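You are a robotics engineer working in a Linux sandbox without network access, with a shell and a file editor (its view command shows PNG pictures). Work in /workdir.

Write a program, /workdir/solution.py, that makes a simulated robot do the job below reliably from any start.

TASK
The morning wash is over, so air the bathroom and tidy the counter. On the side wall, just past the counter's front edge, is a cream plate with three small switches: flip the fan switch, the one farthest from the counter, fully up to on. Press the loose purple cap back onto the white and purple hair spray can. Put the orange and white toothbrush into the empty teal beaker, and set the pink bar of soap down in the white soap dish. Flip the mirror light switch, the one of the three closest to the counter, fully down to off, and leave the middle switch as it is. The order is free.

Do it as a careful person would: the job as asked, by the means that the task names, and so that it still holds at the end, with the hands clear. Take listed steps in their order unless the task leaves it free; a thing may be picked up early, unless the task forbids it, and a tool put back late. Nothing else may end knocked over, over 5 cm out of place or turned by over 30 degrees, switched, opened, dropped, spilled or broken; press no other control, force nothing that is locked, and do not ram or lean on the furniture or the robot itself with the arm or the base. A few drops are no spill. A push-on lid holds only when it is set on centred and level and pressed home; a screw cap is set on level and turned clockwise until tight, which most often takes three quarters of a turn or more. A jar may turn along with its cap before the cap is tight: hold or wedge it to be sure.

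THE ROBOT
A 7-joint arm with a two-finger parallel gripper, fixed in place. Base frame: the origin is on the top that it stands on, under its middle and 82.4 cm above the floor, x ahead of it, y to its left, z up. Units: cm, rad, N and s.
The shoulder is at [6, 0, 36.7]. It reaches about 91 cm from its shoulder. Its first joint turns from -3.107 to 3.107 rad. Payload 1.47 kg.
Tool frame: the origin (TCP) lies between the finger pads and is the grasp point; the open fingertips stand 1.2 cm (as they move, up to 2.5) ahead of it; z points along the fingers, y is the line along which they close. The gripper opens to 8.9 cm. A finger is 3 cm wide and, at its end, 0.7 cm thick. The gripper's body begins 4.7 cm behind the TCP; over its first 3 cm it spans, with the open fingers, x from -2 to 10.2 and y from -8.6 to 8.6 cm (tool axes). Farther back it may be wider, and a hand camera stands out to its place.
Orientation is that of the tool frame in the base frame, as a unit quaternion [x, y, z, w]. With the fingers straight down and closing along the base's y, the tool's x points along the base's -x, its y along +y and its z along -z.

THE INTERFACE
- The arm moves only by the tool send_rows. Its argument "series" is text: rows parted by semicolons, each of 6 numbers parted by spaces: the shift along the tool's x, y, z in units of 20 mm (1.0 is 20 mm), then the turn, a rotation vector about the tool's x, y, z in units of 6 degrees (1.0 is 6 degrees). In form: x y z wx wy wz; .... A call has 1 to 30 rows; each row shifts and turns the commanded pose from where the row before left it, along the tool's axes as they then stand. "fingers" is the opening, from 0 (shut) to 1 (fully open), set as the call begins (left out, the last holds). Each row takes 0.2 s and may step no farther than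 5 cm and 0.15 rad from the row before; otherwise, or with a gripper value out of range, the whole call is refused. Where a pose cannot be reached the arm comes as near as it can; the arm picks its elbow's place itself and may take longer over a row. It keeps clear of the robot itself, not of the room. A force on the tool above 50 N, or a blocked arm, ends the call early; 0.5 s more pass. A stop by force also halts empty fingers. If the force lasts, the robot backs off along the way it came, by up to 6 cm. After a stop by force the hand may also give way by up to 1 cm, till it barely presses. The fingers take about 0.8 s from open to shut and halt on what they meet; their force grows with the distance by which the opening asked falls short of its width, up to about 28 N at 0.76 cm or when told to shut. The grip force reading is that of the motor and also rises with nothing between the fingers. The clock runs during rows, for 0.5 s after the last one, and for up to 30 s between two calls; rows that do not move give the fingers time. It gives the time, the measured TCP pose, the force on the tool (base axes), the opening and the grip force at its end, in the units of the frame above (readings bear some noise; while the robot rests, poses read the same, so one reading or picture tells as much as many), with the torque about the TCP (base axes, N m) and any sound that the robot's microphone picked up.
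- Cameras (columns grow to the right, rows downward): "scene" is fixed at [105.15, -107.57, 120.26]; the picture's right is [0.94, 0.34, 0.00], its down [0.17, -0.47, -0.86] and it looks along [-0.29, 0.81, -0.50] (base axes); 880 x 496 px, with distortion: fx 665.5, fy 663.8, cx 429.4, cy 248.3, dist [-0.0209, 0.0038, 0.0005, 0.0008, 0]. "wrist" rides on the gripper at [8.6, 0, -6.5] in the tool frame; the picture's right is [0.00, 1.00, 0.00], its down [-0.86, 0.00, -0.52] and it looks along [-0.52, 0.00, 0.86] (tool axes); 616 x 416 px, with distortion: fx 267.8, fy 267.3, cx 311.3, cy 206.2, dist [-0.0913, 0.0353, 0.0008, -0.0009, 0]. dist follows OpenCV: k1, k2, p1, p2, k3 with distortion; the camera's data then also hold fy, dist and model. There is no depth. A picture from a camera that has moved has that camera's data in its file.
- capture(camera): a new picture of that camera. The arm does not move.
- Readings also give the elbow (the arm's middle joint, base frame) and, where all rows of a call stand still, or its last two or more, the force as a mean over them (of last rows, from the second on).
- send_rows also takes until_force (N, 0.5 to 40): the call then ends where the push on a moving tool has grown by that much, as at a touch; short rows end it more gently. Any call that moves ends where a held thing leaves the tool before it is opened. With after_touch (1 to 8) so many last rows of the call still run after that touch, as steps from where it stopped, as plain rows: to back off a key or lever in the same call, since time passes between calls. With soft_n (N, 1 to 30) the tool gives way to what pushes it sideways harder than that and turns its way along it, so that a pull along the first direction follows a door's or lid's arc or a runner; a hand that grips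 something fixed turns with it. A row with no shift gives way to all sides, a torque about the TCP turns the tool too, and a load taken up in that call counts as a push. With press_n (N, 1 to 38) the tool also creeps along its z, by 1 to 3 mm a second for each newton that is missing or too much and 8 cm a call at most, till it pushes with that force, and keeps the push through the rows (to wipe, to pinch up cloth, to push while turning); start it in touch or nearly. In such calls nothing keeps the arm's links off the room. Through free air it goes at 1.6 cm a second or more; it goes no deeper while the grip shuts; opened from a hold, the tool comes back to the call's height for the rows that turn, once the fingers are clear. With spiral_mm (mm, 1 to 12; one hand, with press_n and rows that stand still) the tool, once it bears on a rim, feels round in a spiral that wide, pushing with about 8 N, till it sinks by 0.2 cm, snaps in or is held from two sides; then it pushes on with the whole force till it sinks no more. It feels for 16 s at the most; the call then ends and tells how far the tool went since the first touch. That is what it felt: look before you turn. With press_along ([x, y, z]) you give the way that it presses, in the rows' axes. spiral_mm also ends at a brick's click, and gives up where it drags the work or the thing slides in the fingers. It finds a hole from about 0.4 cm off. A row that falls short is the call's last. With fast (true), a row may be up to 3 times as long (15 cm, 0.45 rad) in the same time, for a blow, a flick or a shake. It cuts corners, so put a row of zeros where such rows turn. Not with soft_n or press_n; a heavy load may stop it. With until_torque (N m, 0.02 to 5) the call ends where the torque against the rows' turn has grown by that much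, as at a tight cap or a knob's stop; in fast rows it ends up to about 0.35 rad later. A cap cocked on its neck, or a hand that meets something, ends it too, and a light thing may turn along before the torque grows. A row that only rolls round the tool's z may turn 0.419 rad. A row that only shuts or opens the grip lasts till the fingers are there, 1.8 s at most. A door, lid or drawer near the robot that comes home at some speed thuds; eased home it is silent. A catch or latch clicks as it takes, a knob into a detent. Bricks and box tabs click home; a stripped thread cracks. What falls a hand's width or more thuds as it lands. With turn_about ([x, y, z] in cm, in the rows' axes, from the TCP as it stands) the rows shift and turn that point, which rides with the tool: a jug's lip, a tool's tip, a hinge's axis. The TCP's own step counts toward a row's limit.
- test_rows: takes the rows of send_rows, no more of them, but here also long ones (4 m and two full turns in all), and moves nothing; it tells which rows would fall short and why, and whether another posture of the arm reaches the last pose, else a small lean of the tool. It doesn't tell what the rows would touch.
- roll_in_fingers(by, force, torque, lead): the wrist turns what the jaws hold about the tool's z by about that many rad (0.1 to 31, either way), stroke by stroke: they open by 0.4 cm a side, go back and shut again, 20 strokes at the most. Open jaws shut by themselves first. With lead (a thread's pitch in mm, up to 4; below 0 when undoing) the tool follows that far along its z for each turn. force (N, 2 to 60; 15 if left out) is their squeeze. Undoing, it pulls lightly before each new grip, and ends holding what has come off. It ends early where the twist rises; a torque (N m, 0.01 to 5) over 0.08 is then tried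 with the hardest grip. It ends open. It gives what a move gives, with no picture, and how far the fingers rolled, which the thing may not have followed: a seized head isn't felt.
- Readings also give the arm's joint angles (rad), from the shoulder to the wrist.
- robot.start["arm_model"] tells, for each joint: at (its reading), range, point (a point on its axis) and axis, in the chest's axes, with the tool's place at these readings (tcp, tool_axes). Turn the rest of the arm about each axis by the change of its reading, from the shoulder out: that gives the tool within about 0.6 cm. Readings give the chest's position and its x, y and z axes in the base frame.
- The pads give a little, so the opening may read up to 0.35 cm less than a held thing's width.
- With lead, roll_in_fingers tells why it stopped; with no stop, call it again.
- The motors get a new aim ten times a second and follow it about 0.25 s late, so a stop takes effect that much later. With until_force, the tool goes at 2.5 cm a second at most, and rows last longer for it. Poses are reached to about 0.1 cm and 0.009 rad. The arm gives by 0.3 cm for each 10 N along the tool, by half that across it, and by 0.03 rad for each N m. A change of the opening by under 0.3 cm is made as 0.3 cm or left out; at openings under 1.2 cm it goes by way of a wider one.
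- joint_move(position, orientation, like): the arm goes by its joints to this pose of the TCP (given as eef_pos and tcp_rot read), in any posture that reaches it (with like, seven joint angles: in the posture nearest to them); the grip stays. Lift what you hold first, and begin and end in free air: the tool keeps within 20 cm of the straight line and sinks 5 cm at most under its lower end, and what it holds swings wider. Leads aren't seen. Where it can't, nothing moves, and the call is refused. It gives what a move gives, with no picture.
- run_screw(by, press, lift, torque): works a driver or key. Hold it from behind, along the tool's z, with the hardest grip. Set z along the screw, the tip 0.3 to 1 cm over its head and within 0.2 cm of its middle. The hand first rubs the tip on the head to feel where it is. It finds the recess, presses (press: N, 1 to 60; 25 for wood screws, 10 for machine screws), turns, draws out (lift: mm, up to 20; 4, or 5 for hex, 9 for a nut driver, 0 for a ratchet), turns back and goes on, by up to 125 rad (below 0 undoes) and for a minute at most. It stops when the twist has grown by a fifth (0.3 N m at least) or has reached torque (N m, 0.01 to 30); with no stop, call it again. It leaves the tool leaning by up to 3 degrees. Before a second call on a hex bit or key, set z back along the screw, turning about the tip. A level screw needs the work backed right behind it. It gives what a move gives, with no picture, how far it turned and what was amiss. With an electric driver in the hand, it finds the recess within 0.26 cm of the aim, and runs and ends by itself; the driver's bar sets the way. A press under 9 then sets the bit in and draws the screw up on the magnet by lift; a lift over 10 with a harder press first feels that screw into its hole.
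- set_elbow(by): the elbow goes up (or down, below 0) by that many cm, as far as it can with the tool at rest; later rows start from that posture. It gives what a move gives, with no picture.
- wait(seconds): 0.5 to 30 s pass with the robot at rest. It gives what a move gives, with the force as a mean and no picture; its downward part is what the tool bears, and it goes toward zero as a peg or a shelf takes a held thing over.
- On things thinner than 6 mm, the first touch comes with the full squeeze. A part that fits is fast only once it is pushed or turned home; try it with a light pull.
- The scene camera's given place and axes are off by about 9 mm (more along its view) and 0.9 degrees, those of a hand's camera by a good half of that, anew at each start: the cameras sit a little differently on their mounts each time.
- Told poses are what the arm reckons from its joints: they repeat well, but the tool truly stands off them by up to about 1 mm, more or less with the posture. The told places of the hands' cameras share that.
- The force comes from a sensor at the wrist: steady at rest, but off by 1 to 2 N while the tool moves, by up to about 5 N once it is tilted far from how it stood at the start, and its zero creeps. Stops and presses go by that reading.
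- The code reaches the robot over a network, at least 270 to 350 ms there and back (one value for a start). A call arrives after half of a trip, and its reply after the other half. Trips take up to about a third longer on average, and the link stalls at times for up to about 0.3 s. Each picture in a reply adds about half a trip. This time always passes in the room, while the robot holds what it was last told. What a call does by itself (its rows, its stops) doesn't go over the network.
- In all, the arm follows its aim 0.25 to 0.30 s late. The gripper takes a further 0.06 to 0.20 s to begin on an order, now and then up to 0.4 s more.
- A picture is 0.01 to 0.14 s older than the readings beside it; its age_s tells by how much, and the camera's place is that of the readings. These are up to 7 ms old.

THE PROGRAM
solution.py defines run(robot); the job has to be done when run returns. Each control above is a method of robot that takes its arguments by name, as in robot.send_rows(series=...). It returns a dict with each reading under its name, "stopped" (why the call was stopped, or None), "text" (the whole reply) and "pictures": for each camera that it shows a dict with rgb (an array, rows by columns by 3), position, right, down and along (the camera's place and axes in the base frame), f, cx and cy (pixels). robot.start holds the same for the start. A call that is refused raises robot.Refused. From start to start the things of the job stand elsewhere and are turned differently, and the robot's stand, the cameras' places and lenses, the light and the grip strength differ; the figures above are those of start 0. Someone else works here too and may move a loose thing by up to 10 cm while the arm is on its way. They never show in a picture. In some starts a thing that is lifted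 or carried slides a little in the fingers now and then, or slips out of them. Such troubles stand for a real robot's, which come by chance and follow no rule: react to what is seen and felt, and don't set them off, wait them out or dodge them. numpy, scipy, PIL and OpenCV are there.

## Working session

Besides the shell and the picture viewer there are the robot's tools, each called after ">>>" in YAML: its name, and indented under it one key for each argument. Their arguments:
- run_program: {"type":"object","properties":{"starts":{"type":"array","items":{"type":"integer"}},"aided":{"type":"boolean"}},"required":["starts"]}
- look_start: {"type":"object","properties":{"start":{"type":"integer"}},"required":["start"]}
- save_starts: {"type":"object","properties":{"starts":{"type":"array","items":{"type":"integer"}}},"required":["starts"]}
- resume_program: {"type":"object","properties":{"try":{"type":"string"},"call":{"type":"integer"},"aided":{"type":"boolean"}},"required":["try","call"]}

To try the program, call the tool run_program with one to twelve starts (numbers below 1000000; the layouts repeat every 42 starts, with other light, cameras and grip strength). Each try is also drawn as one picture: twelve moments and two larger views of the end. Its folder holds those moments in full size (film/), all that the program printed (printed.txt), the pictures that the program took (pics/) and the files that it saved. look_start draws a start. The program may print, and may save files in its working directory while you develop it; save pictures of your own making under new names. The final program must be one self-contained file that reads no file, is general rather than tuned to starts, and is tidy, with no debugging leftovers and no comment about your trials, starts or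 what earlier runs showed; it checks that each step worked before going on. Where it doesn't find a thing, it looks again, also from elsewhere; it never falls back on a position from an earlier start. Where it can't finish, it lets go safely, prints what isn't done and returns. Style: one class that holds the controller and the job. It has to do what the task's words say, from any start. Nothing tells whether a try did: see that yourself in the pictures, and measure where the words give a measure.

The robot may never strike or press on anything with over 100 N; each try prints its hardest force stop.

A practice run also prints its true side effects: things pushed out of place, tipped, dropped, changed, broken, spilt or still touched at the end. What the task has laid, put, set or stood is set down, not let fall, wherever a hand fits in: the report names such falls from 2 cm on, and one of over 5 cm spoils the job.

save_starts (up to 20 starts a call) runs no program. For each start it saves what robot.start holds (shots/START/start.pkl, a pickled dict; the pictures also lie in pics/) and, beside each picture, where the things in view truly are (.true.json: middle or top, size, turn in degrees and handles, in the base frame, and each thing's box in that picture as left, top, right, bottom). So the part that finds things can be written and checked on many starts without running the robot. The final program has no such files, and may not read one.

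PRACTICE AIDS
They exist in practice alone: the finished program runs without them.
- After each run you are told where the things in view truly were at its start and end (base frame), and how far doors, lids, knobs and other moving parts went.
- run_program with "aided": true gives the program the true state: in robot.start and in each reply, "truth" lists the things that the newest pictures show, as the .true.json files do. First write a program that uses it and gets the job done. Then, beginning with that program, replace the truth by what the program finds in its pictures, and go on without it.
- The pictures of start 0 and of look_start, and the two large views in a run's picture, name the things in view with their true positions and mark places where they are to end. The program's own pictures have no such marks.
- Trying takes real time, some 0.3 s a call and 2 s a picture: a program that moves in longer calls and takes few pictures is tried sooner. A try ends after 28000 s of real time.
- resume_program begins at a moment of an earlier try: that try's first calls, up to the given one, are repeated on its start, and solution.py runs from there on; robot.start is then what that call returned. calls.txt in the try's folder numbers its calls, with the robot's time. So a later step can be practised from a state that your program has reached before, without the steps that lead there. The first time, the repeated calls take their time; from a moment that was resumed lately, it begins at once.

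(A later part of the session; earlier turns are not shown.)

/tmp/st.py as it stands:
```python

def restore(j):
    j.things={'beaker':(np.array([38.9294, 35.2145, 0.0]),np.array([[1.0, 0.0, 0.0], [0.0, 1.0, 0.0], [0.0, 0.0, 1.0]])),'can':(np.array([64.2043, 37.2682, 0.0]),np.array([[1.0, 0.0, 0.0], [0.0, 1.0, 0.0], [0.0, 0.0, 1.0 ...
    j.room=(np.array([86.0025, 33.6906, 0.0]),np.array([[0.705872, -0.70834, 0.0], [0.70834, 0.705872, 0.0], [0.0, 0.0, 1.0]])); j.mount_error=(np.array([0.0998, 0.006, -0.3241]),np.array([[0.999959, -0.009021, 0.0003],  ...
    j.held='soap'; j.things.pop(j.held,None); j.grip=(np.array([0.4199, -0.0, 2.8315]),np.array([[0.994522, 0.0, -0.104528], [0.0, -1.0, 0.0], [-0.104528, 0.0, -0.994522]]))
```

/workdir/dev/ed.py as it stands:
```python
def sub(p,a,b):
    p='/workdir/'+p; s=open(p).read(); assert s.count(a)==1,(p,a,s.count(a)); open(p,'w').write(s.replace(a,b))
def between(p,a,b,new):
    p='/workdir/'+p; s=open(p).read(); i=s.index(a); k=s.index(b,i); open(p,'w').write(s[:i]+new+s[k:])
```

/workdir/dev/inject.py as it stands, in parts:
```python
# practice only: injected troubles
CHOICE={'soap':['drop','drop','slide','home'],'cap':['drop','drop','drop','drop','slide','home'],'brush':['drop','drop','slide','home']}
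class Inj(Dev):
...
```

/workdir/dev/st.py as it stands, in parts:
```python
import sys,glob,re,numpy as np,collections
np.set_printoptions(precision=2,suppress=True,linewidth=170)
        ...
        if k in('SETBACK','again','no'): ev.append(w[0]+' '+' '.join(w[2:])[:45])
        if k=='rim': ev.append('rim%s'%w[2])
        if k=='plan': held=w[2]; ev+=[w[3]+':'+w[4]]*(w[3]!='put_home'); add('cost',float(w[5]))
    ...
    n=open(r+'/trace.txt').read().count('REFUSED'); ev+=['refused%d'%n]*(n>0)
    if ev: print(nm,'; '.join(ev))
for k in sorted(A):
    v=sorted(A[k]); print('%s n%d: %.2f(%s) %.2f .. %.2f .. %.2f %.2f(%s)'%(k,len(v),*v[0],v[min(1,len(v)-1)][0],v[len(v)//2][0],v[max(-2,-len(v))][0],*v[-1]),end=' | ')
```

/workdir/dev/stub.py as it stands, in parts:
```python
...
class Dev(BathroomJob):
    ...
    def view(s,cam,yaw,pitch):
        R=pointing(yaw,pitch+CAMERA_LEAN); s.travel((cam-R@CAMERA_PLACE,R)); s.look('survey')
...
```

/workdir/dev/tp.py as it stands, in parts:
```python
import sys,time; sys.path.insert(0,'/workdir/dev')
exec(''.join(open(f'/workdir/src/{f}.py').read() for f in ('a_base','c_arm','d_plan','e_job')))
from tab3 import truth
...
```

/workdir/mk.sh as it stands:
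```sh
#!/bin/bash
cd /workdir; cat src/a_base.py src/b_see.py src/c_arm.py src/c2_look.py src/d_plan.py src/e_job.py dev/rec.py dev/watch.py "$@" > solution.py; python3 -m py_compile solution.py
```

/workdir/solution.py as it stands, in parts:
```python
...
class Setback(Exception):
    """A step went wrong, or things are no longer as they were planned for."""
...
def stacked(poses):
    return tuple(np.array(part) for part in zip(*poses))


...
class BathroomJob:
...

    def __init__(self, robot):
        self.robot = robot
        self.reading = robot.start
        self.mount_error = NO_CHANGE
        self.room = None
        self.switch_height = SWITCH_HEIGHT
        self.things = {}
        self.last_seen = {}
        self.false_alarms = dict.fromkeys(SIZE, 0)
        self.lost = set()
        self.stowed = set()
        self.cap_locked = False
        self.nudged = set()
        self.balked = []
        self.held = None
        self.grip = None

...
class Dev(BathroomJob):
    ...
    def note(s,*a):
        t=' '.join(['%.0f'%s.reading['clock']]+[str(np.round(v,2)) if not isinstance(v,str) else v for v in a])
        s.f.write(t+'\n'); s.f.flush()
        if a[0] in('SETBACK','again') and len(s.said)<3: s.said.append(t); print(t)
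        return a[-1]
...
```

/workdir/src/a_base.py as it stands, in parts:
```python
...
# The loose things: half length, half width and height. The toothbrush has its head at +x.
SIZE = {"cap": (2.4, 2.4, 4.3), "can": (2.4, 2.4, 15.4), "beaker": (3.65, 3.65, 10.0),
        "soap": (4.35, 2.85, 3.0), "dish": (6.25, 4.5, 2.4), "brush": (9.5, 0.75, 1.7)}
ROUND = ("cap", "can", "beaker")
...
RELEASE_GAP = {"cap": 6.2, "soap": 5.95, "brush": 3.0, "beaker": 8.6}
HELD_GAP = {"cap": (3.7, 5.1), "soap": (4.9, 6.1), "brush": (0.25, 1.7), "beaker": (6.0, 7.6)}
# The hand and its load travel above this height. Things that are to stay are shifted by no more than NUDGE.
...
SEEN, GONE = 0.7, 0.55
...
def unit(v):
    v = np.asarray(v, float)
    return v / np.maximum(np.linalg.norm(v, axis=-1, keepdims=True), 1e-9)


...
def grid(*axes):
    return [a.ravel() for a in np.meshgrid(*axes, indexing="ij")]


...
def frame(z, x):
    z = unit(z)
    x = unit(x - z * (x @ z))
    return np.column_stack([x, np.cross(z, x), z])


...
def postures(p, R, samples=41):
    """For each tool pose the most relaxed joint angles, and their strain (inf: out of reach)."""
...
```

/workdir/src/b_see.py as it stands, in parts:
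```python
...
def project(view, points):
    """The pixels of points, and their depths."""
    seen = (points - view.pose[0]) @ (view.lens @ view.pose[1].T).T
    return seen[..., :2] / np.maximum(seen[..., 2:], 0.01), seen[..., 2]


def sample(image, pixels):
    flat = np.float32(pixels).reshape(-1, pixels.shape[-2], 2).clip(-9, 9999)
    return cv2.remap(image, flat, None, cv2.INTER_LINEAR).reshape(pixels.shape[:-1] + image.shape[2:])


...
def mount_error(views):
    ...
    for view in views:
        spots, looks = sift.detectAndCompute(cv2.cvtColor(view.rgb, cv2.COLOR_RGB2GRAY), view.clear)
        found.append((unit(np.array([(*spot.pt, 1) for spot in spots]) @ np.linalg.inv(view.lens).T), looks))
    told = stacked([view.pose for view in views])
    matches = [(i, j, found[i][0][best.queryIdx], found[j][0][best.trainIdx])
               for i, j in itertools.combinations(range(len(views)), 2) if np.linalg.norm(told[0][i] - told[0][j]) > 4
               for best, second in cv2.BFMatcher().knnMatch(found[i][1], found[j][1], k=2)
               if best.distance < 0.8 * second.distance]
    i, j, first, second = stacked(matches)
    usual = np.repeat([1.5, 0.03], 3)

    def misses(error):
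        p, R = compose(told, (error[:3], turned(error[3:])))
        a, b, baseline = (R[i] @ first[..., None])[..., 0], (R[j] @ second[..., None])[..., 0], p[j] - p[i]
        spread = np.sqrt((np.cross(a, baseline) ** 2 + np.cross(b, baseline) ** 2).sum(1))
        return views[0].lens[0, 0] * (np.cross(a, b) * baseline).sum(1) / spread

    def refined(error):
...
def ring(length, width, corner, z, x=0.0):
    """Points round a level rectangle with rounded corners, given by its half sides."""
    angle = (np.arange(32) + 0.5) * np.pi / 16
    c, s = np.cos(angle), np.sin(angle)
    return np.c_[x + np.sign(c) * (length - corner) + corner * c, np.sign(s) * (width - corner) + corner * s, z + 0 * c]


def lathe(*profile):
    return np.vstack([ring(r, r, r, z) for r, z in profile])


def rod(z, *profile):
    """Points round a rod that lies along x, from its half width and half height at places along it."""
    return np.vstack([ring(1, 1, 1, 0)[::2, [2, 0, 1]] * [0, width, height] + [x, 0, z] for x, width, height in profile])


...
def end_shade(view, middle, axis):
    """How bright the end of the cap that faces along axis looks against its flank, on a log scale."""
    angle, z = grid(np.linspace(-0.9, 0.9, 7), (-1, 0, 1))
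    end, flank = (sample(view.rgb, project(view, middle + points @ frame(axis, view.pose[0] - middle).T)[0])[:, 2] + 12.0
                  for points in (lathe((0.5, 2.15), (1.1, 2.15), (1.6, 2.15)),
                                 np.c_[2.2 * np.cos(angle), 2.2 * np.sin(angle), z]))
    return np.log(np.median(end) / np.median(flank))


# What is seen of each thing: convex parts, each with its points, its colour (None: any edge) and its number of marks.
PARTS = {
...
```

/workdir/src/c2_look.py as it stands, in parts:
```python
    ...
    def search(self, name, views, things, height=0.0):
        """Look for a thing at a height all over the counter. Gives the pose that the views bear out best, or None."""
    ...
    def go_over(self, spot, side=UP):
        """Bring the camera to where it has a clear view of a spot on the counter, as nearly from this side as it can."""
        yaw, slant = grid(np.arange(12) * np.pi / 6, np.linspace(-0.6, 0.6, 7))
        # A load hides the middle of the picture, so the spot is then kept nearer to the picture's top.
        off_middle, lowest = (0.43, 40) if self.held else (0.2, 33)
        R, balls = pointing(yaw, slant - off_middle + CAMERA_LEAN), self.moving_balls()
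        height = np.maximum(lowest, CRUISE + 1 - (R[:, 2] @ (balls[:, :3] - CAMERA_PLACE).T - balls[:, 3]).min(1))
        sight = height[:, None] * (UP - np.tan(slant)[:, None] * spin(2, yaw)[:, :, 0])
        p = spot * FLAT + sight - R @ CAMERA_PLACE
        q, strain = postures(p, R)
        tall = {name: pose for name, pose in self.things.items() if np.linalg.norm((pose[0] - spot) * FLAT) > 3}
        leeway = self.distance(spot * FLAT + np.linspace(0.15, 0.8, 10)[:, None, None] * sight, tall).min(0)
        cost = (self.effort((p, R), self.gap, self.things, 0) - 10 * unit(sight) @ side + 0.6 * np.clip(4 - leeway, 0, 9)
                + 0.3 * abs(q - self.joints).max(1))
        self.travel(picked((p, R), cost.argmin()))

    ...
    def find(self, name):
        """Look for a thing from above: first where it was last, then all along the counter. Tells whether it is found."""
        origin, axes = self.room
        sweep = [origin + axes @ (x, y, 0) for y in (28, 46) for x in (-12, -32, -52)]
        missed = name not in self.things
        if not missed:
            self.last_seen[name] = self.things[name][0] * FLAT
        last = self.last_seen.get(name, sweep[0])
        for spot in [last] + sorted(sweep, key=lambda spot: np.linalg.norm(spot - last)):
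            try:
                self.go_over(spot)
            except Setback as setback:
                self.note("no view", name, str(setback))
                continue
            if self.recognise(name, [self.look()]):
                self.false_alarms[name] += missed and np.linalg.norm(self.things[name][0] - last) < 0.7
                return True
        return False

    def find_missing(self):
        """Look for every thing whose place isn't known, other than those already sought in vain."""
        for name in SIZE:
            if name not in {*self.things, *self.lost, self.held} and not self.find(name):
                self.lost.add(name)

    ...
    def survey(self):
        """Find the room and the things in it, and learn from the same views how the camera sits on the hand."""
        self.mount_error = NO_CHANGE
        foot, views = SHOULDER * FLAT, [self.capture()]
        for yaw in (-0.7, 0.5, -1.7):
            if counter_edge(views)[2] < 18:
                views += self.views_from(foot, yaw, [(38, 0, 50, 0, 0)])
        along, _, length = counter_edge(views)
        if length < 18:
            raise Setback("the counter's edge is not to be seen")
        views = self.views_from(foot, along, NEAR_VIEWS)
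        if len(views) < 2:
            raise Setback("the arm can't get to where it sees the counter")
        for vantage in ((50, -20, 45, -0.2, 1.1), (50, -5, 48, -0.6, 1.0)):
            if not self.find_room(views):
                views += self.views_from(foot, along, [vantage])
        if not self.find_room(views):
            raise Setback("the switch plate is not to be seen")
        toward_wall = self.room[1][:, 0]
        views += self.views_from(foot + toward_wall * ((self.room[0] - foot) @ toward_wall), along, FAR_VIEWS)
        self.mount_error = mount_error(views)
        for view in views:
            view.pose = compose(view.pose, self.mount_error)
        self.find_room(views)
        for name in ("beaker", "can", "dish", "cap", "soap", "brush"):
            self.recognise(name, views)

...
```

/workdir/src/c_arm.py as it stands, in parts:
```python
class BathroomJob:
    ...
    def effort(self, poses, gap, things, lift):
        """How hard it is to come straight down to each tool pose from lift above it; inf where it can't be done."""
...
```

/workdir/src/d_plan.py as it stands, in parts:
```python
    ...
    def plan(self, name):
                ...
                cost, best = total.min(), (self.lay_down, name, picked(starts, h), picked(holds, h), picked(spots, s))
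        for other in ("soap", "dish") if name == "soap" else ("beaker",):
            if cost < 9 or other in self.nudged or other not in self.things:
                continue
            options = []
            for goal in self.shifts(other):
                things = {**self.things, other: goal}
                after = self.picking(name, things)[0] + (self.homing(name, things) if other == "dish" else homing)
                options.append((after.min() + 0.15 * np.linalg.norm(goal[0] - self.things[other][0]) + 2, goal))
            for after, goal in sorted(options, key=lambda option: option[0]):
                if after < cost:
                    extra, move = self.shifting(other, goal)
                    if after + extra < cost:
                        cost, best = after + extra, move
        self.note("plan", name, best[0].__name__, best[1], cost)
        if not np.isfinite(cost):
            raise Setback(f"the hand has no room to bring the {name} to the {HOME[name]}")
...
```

```bash
cd /workdir; cat > /tmp/e.py <<'EOF'
import sys; sys.path.insert(0,'dev')
from ed import *
sub('src/d_plan.py','after.min() + 0.15 * np.linalg.norm(goal[0] - self.things[other][0]) + 2','after.min() + 0.015 * ((goal[0] - self.things[other][0]) ** 2).sum() + 2')
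sub('src/a_base.py','"brush": (0.25, 1.7)','"brush": (0.25, 2.0)')
sub('dev/st.py',"if k=='rim'","if k=='INJ': ev.append('INJ '+w[2]+w[3])\n        if k=='rim'")
sub('dev/st.py',"    if ev: print(nm,'; '.join(ev))","    ev=[e.replace(' slipped out of the fingers',' slip').replace('is no longer where it was','gone').replace('the ','') for i,e in enumerate(ev) if not i or e.split()[1:]!=ev[i-1].split()[1:] or ':' in e]\n    if ev: print(nm,'; '.join(ev))")
sub('dev/st.py',"for k in sorted(A):","for k in sorted(A) if not os.environ.get('Q') else ():")
sub('dev/st.py',"import sys,","import os,sys,")
EOF
python3 /tmp/e.py && ./mk.sh; Q=1 python3 dev/st.py 043 | grep -v "^1001\|^1003" | cut -c1-700; grep -h "examine" runs/043*/notes.txt | cut -d' ' -f3- | tr '\n' ' '; for s in 1000 1001 1002 1005 1006 1007 1016; do awk '$2=="examine"{if(n)print s; n=1; s=$3 $4 $5 $6 $7" :"} $2=="shade"{s=s" "$4} END{print s}' runs/043_start$s/notes.txt; done | cut -d: -f2
```

```text
1000 87 MOVED soap 8@5; 87 TILT soap 11; 87 soap gone; INJ slidesoap; lay_down:cap; INJ dropcap; 235 cap slip; 238 MOVED cap 4@23; 238 TILT cap 90; slide:beaker; 328 MOVED beaker 4@21; lay_down:cap; 406 TILT cap 90; lay_down:cap; INJ homebeaker; 716 beaker gone
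1002 INJ homedish; 114 dish gone; lay_down:cap; INJ dropcap; 223 cap slip; 226 TILT cap 90; slide:beaker; 278 MOVED beaker 9@8; 278 beaker gone; lay_down:cap; 446 dish gone; INJ dropbrush; 587 brush slip; 691 soap is not to be seen
1004 INJ dropsoap; 114 soap slip; 126 MOVED soap 8@23; 126 TILT soap 180; INJ slidecap; INJ dropbrush; 342 brush slip; 350 MOVED brush 3@26
1005 push:soap; INJ dropsoap; 157 soap slip; 167 MOVED soap 3@23; INJ dropcap; 312 cap slip; 319 MOVED cap 23@23; 319 TILT cap 90; lay_down:cap; INJ slidebrush; 597 brush slip
1006 push:soap; 124 MOVED soap 11@24; INJ dropsoap; 168 soap slip; 274 TILT soap 11; lay_down:cap; INJ dropcap; 330 cap slip; 334 MOVED cap 9@23; 334 TILT cap 90; lay_down:cap; 457 TILT cap 180; lay_down:cap; 582 TILT cap 90; lay_down:cap; INJ dropbrush; 887 brush slip; 896 MOVED brush 3@26; refused1
1007 push:soap; 117 MOVED soap 8@25; INJ homedish; 162 dish gone; INJ dropcap; 272 cap slip; 275 MOVED cap 3@23; INJ dropbrush; 449 brush slip; 455 MOVED brush 3@24; 497 brush slip; 498 view brush arm was stopped on its way; 523 brush is not to be seen
1011 INJ dropsoap; 109 soap slip; push:soap; 173 MOVED soap 7@26; push:soap; 227 MOVED soap 11@27; INJ slidecap; INJ dropbrush; 473 brush slip
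1013 83 dish gone; INJ dropsoap; 136 soap slip; INJ slidecap; 324 cap slip; 334 MOVED cap 3@23; 334 TILT cap 90; lay_down:cap; 444 TILT cap 90; lay_down:cap; INJ dropbrush; 724 brush slip
1015 INJ dropsoap; 109 soap slip; 118 MOVED soap 4@24; 118 TILT soap 11; INJ homecan; 250 can gone; lay_down:brush; INJ homebeaker; lay_down:brush
1016 INJ dropsoap; 108 soap slip; 118 TILT soap 11; INJ dropcap; 268 cap slip; 273 MOVED cap 8@23; INJ dropbrush; 450 brush slip; 457 MOVED brush 5@23
[0.52 0.52 0.86 0.86 0.46] 6.0 [0.37 0.37 0.87 0.86 0.5 ] 6.0 [0.4  0.35 0.34 0.44 0.73] 6.0 [0.48 0.38 0.4  0.49 0.79] 6.0 [0.33 0.29 0.89 0.9  0.51] 6.0 [0.4  0.39 0.43 0.45 0.86] 6.0 [0.94 0.44 0.97 0.97 0.58] 5.61 [0.4  0.41 0.39 0.4  0.87] 6.0 [0.62 0.49 0.94 0.94 0.57] 6.0 [0.93 0.45 0.42 0.93 0.52] 5.82 [0.41 0.42 0.44 0.38 0.86] 6.0 [0.65 0.96 0.96 0.64 0.58] 6.0 [0.42 0.42 0.38 0.42 0.85] 6.0 [0.39 0.39 0.94 0.94 0.49] 6.0 [0.42 0.37 0.38 0.43 0.84] 6.0 [0.45 0.4  0.47 0.5  0.83] 6.0 [0.42 0.83 0.84 0.36 0.56] 6.0 [0.83 0.39 0.4  0.83 0.48] 6.0 [0.41 0.35 0.45 0.39 0.72] 6.0 [0.42 0.39 0.51 0.44 0.91] 6.0  -0.61 -0.47
 -0.41 -0.45 -0.58 -0.36
 0.55 0.61 1.08 0.88 0.54 0.52
 -0.32 -0.89 -0.66 -0.48 -0.52 -0.29
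 0.15 -0.06 0.26 0.09 0.07
 0.63 0.63 1.16 0.79 0.47 0.59
 0.31 0.32 0.28
 0.56 0.89 0.75 0.68 0.55 0.52
 -0.66 -0.43 -0.55
 0.81 0.75 0.65 0.42 0.5 0.55
 -0.13 -0.13
 -0.42 -0.92 -0.65 -0.49 -0.43 -0.38
 0.05 0.22 -0.03 0.19 0.13 0.08
 0.57 0.63 1.14 0.88 0.59 0.57
 0.39 0.6 0.6 0.36 0.38
 0.49 0.79 0.67 0.35 0.42 0.46
```

```bash
cd /workdir; f(){ awk -v a=$2 -v b=$3 '$1>=a && $1<=b' runs/043_start$1/notes.txt | grep -v "T err\|pic \|look .* 0.0 0.0 " | grep "$4" | cut -c1-120 | head -${5:-14}; echo; }; f 1002 440 452 "dish\|soap"; f 1002 680 696 "soap\|dish"; f 1013 80 90 "dish"; f 1013 270 334 "cap\|sag\|rim\|off\|weight"; f 1005 560 600 "brush\|off\|teal" ; f 1006 334 460 "shade\|plan\|MOVED\|down\|gap"
```

```text
446 look dish 0.28 0.56 [2.  0.1 0. ]
446 SETBACK the dish is no longer where it was
450 search dish 0.0 0.72 1.0

691 look dish 0.95 0.32 [0.25 0.   0.  ]
691 SETBACK the soap is not to be seen
695 look dish 0.7 1.0 [0.05 0.   0.  ]
695 in dish 0.91 1.0 [ 0.03 -0.11  0.9 ]

83 look dish 0.54 0.93 [-0.75 -0.4   0.  ]
83 SETBACK the dish is no longer where it was

288 plan cap put_home cap 0.01
296 look cap 0.9 1.0 [0.05 0.25 0.  ]
304 look cap 0.98 1.0 [-0.05  0.    0.  ]
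309 look cap 1.0 1.0 [0.05 0.05 0.  ]
319 INJ slide cap 1.24
324 again the cap slipped out of the fingers
324 SETBACK the cap slipped out of the fingers
334 T MOVED cap [ 1.3 -3.1  0.3] tilt 90 tcp [-2.88 -4.97 21.83]
334 search cap 12.3 0.34 1.0
334 search cap 0.0 0.92 1.0

567 look brush 1.08 0.95 [-0.05 -0.15  0.  ]
574 look brush 1.2 0.81 [0.   0.05 0.  ]
579 look brush 1.15 0.74 [0.05 0.   0.  ]
591 INJ slide brush 1.34
597 again the brush slipped out of the fingers
597 SETBACK the brush slipped out of the fingers
600 T MOVED brush [-0.2 -1.   0. ] tilt 11 tcp [-4.6  -8.03 23.18]
600 search brush 0.0 1.11 1.0
600 plan brush put_home brush 1.21

334 T MOVED cap [ 8.7 -1.7  0.3] tilt 90 tcp [-2.72 -5.09 21.89]
366 shade -1 -0.13
366 shade -1 -0.13
366 plan cap lay_down cap 5.12
406 gap 4.52
443 down 0.23
457 T MOVED cap [ 0.   0.  -8.9] tilt 180 tcp [-5.11 -2.96 13.01]
```

```bash
cd /workdir; cat > /tmp/e.py <<'EOF'
import sys; sys.path.insert(0,'dev')
from ed import *
sub('src/a_base.py','''SIZE = {"cap": (2.4, 2.4, 4.3), "can": (2.4, 2.4, 15.4), "beaker": (3.65, 3.65, 10.0),
        "soap": (4.35, 2.85, 3.0), "dish": (6.25, 4.5, 2.4), "brush": (9.5, 0.75, 1.7)}''','''SIZE = {"beaker": (3.65, 3.65, 10.0), "can": (2.4, 2.4, 15.4), "dish": (6.25, 4.5, 2.4),
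        "cap": (2.4, 2.4, 4.3), "soap": (4.35, 2.85, 3.0), "brush": (9.5, 0.75, 1.7)}''')
sub('src/c2_look.py','for name in ("beaker", "can", "dish", "cap", "soap", "brush"):','for name in SIZE:')
EOF
python3 /tmp/e.py && ./mk.sh; cat > /tmp/d2.py <<'EOF'
import glob,re
for r in sorted(glob.glob('runs/02[349]_*')+glob.glob('runs/03[34]_*')+glob.glob('runs/04[0-3]_*')):
    try: T=open(r+'/trace.txt').read().split('\n')
    except: continue
    t0=None
    for l in T:
        w=l.split()
        if "'fingers': 0.0" in l and 'take' in l: t0=float(w[1]); p0=re.search(r'p\[([^\]]*)',l).group(1).split(); g=re.search(r' g([\d.]+)',l).group(1)
        if 'held thing left' in l and t0 is not None:
            p=re.search(r'p\[([^\]]*)',l).group(1).split(); print(r[5:],'g',g,'dt %.0f'%(float(w[1])-t0),w[2][:18],'d',[round(float(a)-float(b),1) for a,b in zip(p,p0)])
EOF
python3 /tmp/d2.py
```

```text
023_start11 g 5.43 dt 4 command<<genexpr>< d [0.1, 0.0, 3.0]
024_start10 g 5.49 dt 7 command<<genexpr>< d [-0.0, -0.1, 9.7]
029_start14 g 1.25 dt 7 command<<genexpr>< d [0.0, -0.1, 13.6]
033_start7 g 0.99 dt 7 command<<genexpr>< d [-0.1, 0.0, 14.1]
034_start23 g 1.05 dt 6 command<<genexpr>< d [0.1, 0.1, 9.4]
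034_start31 g 0.96 dt 7 command<<genexpr>< d [0.1, 0.0, 18.5]
040_start36 g 1.19 dt 7 command<<genexpr>< d [0.0, -0.0, 15.6]
040_start41 g 4.60 dt 6 command<<genexpr>< d [-0.0, -0.0, 10.0]
040_start41 g 1.00 dt 8 command<<genexpr>< d [-0.0, -0.0, 19.1]
041_start1012 g 4.51 dt 26 command<<genexpr>< d [2.1, -0.0, 7.9]
042_start41 g 5.45 dt 7 command<<genexpr>< d [0.0, -0.1, 9.6]
042_start41 g 5.45 dt 279 command<<genexpr>< d [12.3, 4.7, 4.8]
042_start41 g 0.96 dt 7 command<<genexpr>< d [0.0, -0.0, 11.6]
043_start1003 g 5.42 dt 8 command<<genexpr>< d [0.0, -0.0, 19.1]
043_start1005 g 1.24 dt 8 command<<genexpr>< d [-0.1, 0.0, 18.9]
043_start1007 g 1.60 dt 10 command<swing<trav d [0.1, 0.0, 19.0]
043_start1013 g 5.44 dt 3 command<<genexpr>< d [0.1, -0.0, 3.0]
043_start1013 g 4.61 dt 6 command<<genexpr>< d [-0.0, -0.0, 8.6]
```

```bash
cd /workdir; cat > /tmp/e.py <<'EOF'
import sys; sys.path.insert(0,'dev')
from ed import *
sub('src/c2_look.py','for spot in [last] + sorted(sweep, key=lambda spot: np.linalg.norm(spot - last)):','for spot in [last, *sorted(sweep, key=lambda spot: np.linalg.norm(spot - last)), last]:')
sub('src/b_see.py','''    i, j, first, second = stacked(matches)
''','''    if len(matches) < 20:
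        raise Setback("the views have too little in common")
    i, j, first, second = stacked(matches)
''')
EOF
python3 /tmp/e.py; cat > dev/strip.py <<'EOF'
# builds the final file: src without the note() calls
import ast,sys
S=''.join(open(f'/workdir/src/{f}.py').read() for f in ('a_base','b_see','c_arm','c2_look','d_plan','e_job'))
def isnote(n): return isinstance(n,ast.Call) and isinstance(n.func,ast.Attribute) and n.func.attr=='note'
while True:
    T=ast.parse(S); L=S.split('\n'); off=lambda l,c:sum(len(x)+1 for x in L[:l-1])+c
    st=[n for n in ast.walk(T) if isinstance(n,ast.Expr) and isnote(n.value)]
    if st: n=st[0]; S='\n'.join(L[:n.lineno-1]+L[n.end_lineno:]); continue
    c=[n for n in ast.walk(T) if isnote(n)]
    if not c: break
    n=c[0]; a=n.args[-1]
    S=S[:off(n.lineno,n.col_offset)]+S[off(a.lineno,a.col_offset):off(a.end_lineno,a.end_col_offset)]+S[off(n.end_lineno,n.end_col_offset):]
T=ast.parse(S); L=S.split('\n')
for h in ast.walk(T):
    if isinstance(h,ast.ExceptHandler) and h.name and not any(isinstance(n,ast.Name) and n.id==h.name for n in ast.walk(h)):
        L[h.lineno-1]=L[h.lineno-1].replace(' as '+h.name,'')
S='\n'.join(L); open(sys.argv[1],'w').write(S)
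names=[n.id for n in ast.walk(T) if isinstance(n,ast.Name) and isinstance(n.ctx,ast.Load)]+[n.attr for n in ast.walk(T) if isinstance(n,ast.Attribute) and isinstance(n.ctx,ast.Load)]
for n in ast.walk(T):
    if isinstance(n,ast.FunctionDef):
        if n.name not in names and n.name!='__init__': print('unused def',n.name)
        loads={m.id for m in ast.walk(n) if isinstance(m,ast.Name) and isinstance(m.ctx,ast.Load)}
        for m in ast.walk(n):
            if isinstance(m,ast.Name) and isinstance(m.ctx,ast.Store) and m.id not in loads and m.id!='_': print('unused var',n.name,m.id)
            if isinstance(m,ast.arg) and m.arg not in loads and m.arg!='self': print('unused arg',n.name,m.arg)
for n in T.body:
    if isinstance(n,ast.Assign):
        for m in ast.walk(n.targets[0]):
            if isinstance(m,ast.Name) and m.id not in names: print('unused const',m.id)
print(len(L),'lines; long:',[(i+1,len(l)) for i,l in enumerate(L) if len(l)>120])
EOF
python3 dev/strip.py /tmp/final.py; awk 'length>120{print NR": "$0}' /tmp/final.py
```

```text
unused var go_over strain
1436 lines; long: [(244, 122), (256, 121), (397, 121), (401, 122), (410, 121), (428, 121), (446, 126), (725, 124), (802, 121), (813, 121), (835, 122)]
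244:     balls += [(9.2, 0, -7.5, 1.9), (6.3, 0, -9.7, 1.2), (0, -4.6, -16.5, 1.2)] + [(0, 0, z, 4.0) for z in (-17, -21, -25)]
256:     return np.array([((length - 0.5) * a, (width - 0.5) * b, z, 0.5) for a, b in zip(x, y) for z in (0.5, height - 0.5)])
397:     return np.vstack([ring(1, 1, 1, 0)[::2, [2, 0, 1]] * [0, width, height] + [x, 0, z] for x, width, height in profile])
401:     """Evenly spread marks on the outline of a convex part: points of the part, and the outward normals in the picture."""
410:     return share * points[corners[i]] + (1 - share) * points[corners[i + 1]], sides[i, ::-1] * [1, -1] / lengths[i, None]
428:     end, flank = (sample(view.rgb, project(view, middle + points @ frame(axis, view.pose[0] - middle).T)[0])[:, 2] + 12.0
446:               (rod(0.8, (0, 0.5, 0.35), (6.4, 0.3, 0.25)), None, 14), (rod(0.9, (6.5, 0.5, 0.6), (9.3, 0.5, 0.6)), None, 12)],
725:         fits = [(quality * share / (share + 0.5), pose) for pose, quality, share in fits if quality > SEEN and share > 0.75]
802:         """Bring the camera to where it has a clear view of a spot on the counter, as nearly from this side as it can."""
813:         cost = (self.effort((p, R), self.gap, self.things, 0) - 10 * unit(sight) @ side + 0.6 * np.clip(4 - leeway, 0, 9)
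835:         """Look for a thing from above: first where it was last, then all along the counter. Tells whether it is found."""
```

```bash
cd /workdir; cat > /tmp/e.py <<'EOF'
import sys; sys.path.insert(0,'dev')
from ed import *
sub('src/a_base.py','''    balls += [(9.2, 0, -7.5, 1.9), (6.3, 0, -9.7, 1.2), (0, -4.6, -16.5, 1.2)] + [(0, 0, z, 4.0) for z in (-17, -21, -25)]
''','''    balls += [(9.2, 0, -7.5, 1.9), (6.3, 0, -9.7, 1.2), (0, -4.6, -16.5, 1.2)]
    balls += [(0, 0, z, 4.0) for z in (-17, -21, -25)]
''')
sub('src/a_base.py','''    return np.array([((length - 0.5) * a, (width - 0.5) * b, z, 0.5) for a, b in zip(x, y) for z in (0.5, height - 0.5)])''','''    return np.array([((length - 0.5) * a, (width - 0.5) * b, z, 0.5)
                     for a, b in zip(x, y) for z in (0.5, height - 0.5)])''')
sub('src/b_see.py','''    return np.vstack([ring(1, 1, 1, 0)[::2, [2, 0, 1]] * [0, width, height] + [x, 0, z] for x, width, height in profile])''','''    circle = ring(1, 1, 1, 0)[::2, [2, 0, 1]]
    return np.vstack([circle * [0, width, height] + [x, 0, z] for x, width, height in profile])''')
sub('src/b_see.py','"""Evenly spread marks on the outline of a convex part: points of the part, and the outward normals in the picture."""','"""Evenly spread marks on a convex part's outline: points of the part, and outward normals in the picture."""'.replace("part's","part’s").replace("’","'"))
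EOF
sed -i '$d' /tmp/e.py; cat >> /tmp/e.py <<'EOF'
sub('src/b_see.py','Evenly spread marks on the outline of a convex part: points of the part, and the outward normals in the picture.',"Evenly spread marks on a convex part's outline: points of the part, and outward normals in the picture.")
sub('src/b_see.py','''    return share * points[corners[i]] + (1 - share) * points[corners[i + 1]], sides[i, ::-1] * [1, -1] / lengths[i, None]''','''    normals = sides[i, ::-1] * [1, -1] / lengths[i, None]
    return share * points[corners[i]] + (1 - share) * points[corners[i + 1]], normals''')
between('src/b_see.py','    angle, z = grid(np.linspace(-0.9, 0.9, 7)','# What is seen of each thing','''    axes = frame(axis, view.pose[0] - middle)
    angle, z = grid(np.linspace(-0.9, 0.9, 7), (-1, 0, 1))
    patches = lathe((0.5, 2.15), (1.1, 2.15), (1.6, 2.15)), np.c_[2.2 * np.cos(angle), 2.2 * np.sin(angle), z]
    end, flank = (np.median(sample(view.rgb, project(view, middle + patch @ axes.T)[0])[:, 2]) for patch in patches)
    return np.log((end + 12) / (flank + 12))


''')
sub('src/b_see.py','''              (rod(0.8, (0, 0.5, 0.35), (6.4, 0.3, 0.25)), None, 14), (rod(0.9''','''              (rod(0.8, (0, 0.5, 0.35), (6.4, 0.3, 0.25)), None, 14),
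              (rod(0.9''')
sub('src/c2_look.py','''        fits = [(quality * share / (share + 0.5), pose) for pose, quality, share in fits if quality > SEEN and share > 0.75]''','''        fits = [(quality * share / (share + 0.5), pose) for pose, quality, share in fits
                if quality > SEEN and share > 0.75]''')
sub('src/c2_look.py','Bring the camera to where it has a clear view of a spot on the counter, as nearly from this side as it can.','Bring the camera to a clear view of a spot on the counter, as nearly from this side as it can.')
sub('src/c2_look.py','''        q, strain = postures(p, R)
''','')
sub('src/c2_look.py','''        cost = (self.effort((p, R), self.gap, self.things, 0) - 10 * unit(sight) @ side + 0.6 * np.clip(4 - leeway, 0, 9)
                + 0.3 * abs(q - self.joints).max(1))''','''        cost = (self.effort((p, R), self.gap, self.things, 0) - 10 * unit(sight) @ side
                + 0.6 * np.clip(4 - leeway, 0, 9) + 0.3 * abs(postures(p, R)[0] - self.joints).max(1))''')
sub('src/c2_look.py','Look for a thing from above: first where it was last, then all along the counter. Tells whether it is found.',"Look for a thing from above: first where it was last, then all along the counter. Tells if it is found.")
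EOF
python3 /tmp/e.py; python3 dev/strip.py /tmp/final.py; sed -i 's/^SEED=0/SEED=1/' dev/inject.py; sed -i "s/'cap':\['drop','drop','drop','drop','slide','home'\]/'cap':['drop','slide','home','none']/; s/'brush':\['drop','drop','slide','home'\]/'brush':['drop','slide','home','home']/; s/'soap':\['drop','drop','slide','home'\]/'soap':['drop','slide','home','home']/" dev/inject.py; ./mk.sh dev/inject.py; head -4 dev/inject.py
```

```text
1441 lines; long: []

# practice only: injected troubles
CHOICE={'soap':['drop','slide','home','home'],'cap':['drop','slide','home','none'],'brush':['drop','slide','home','home']}
class Inj(Dev):
```

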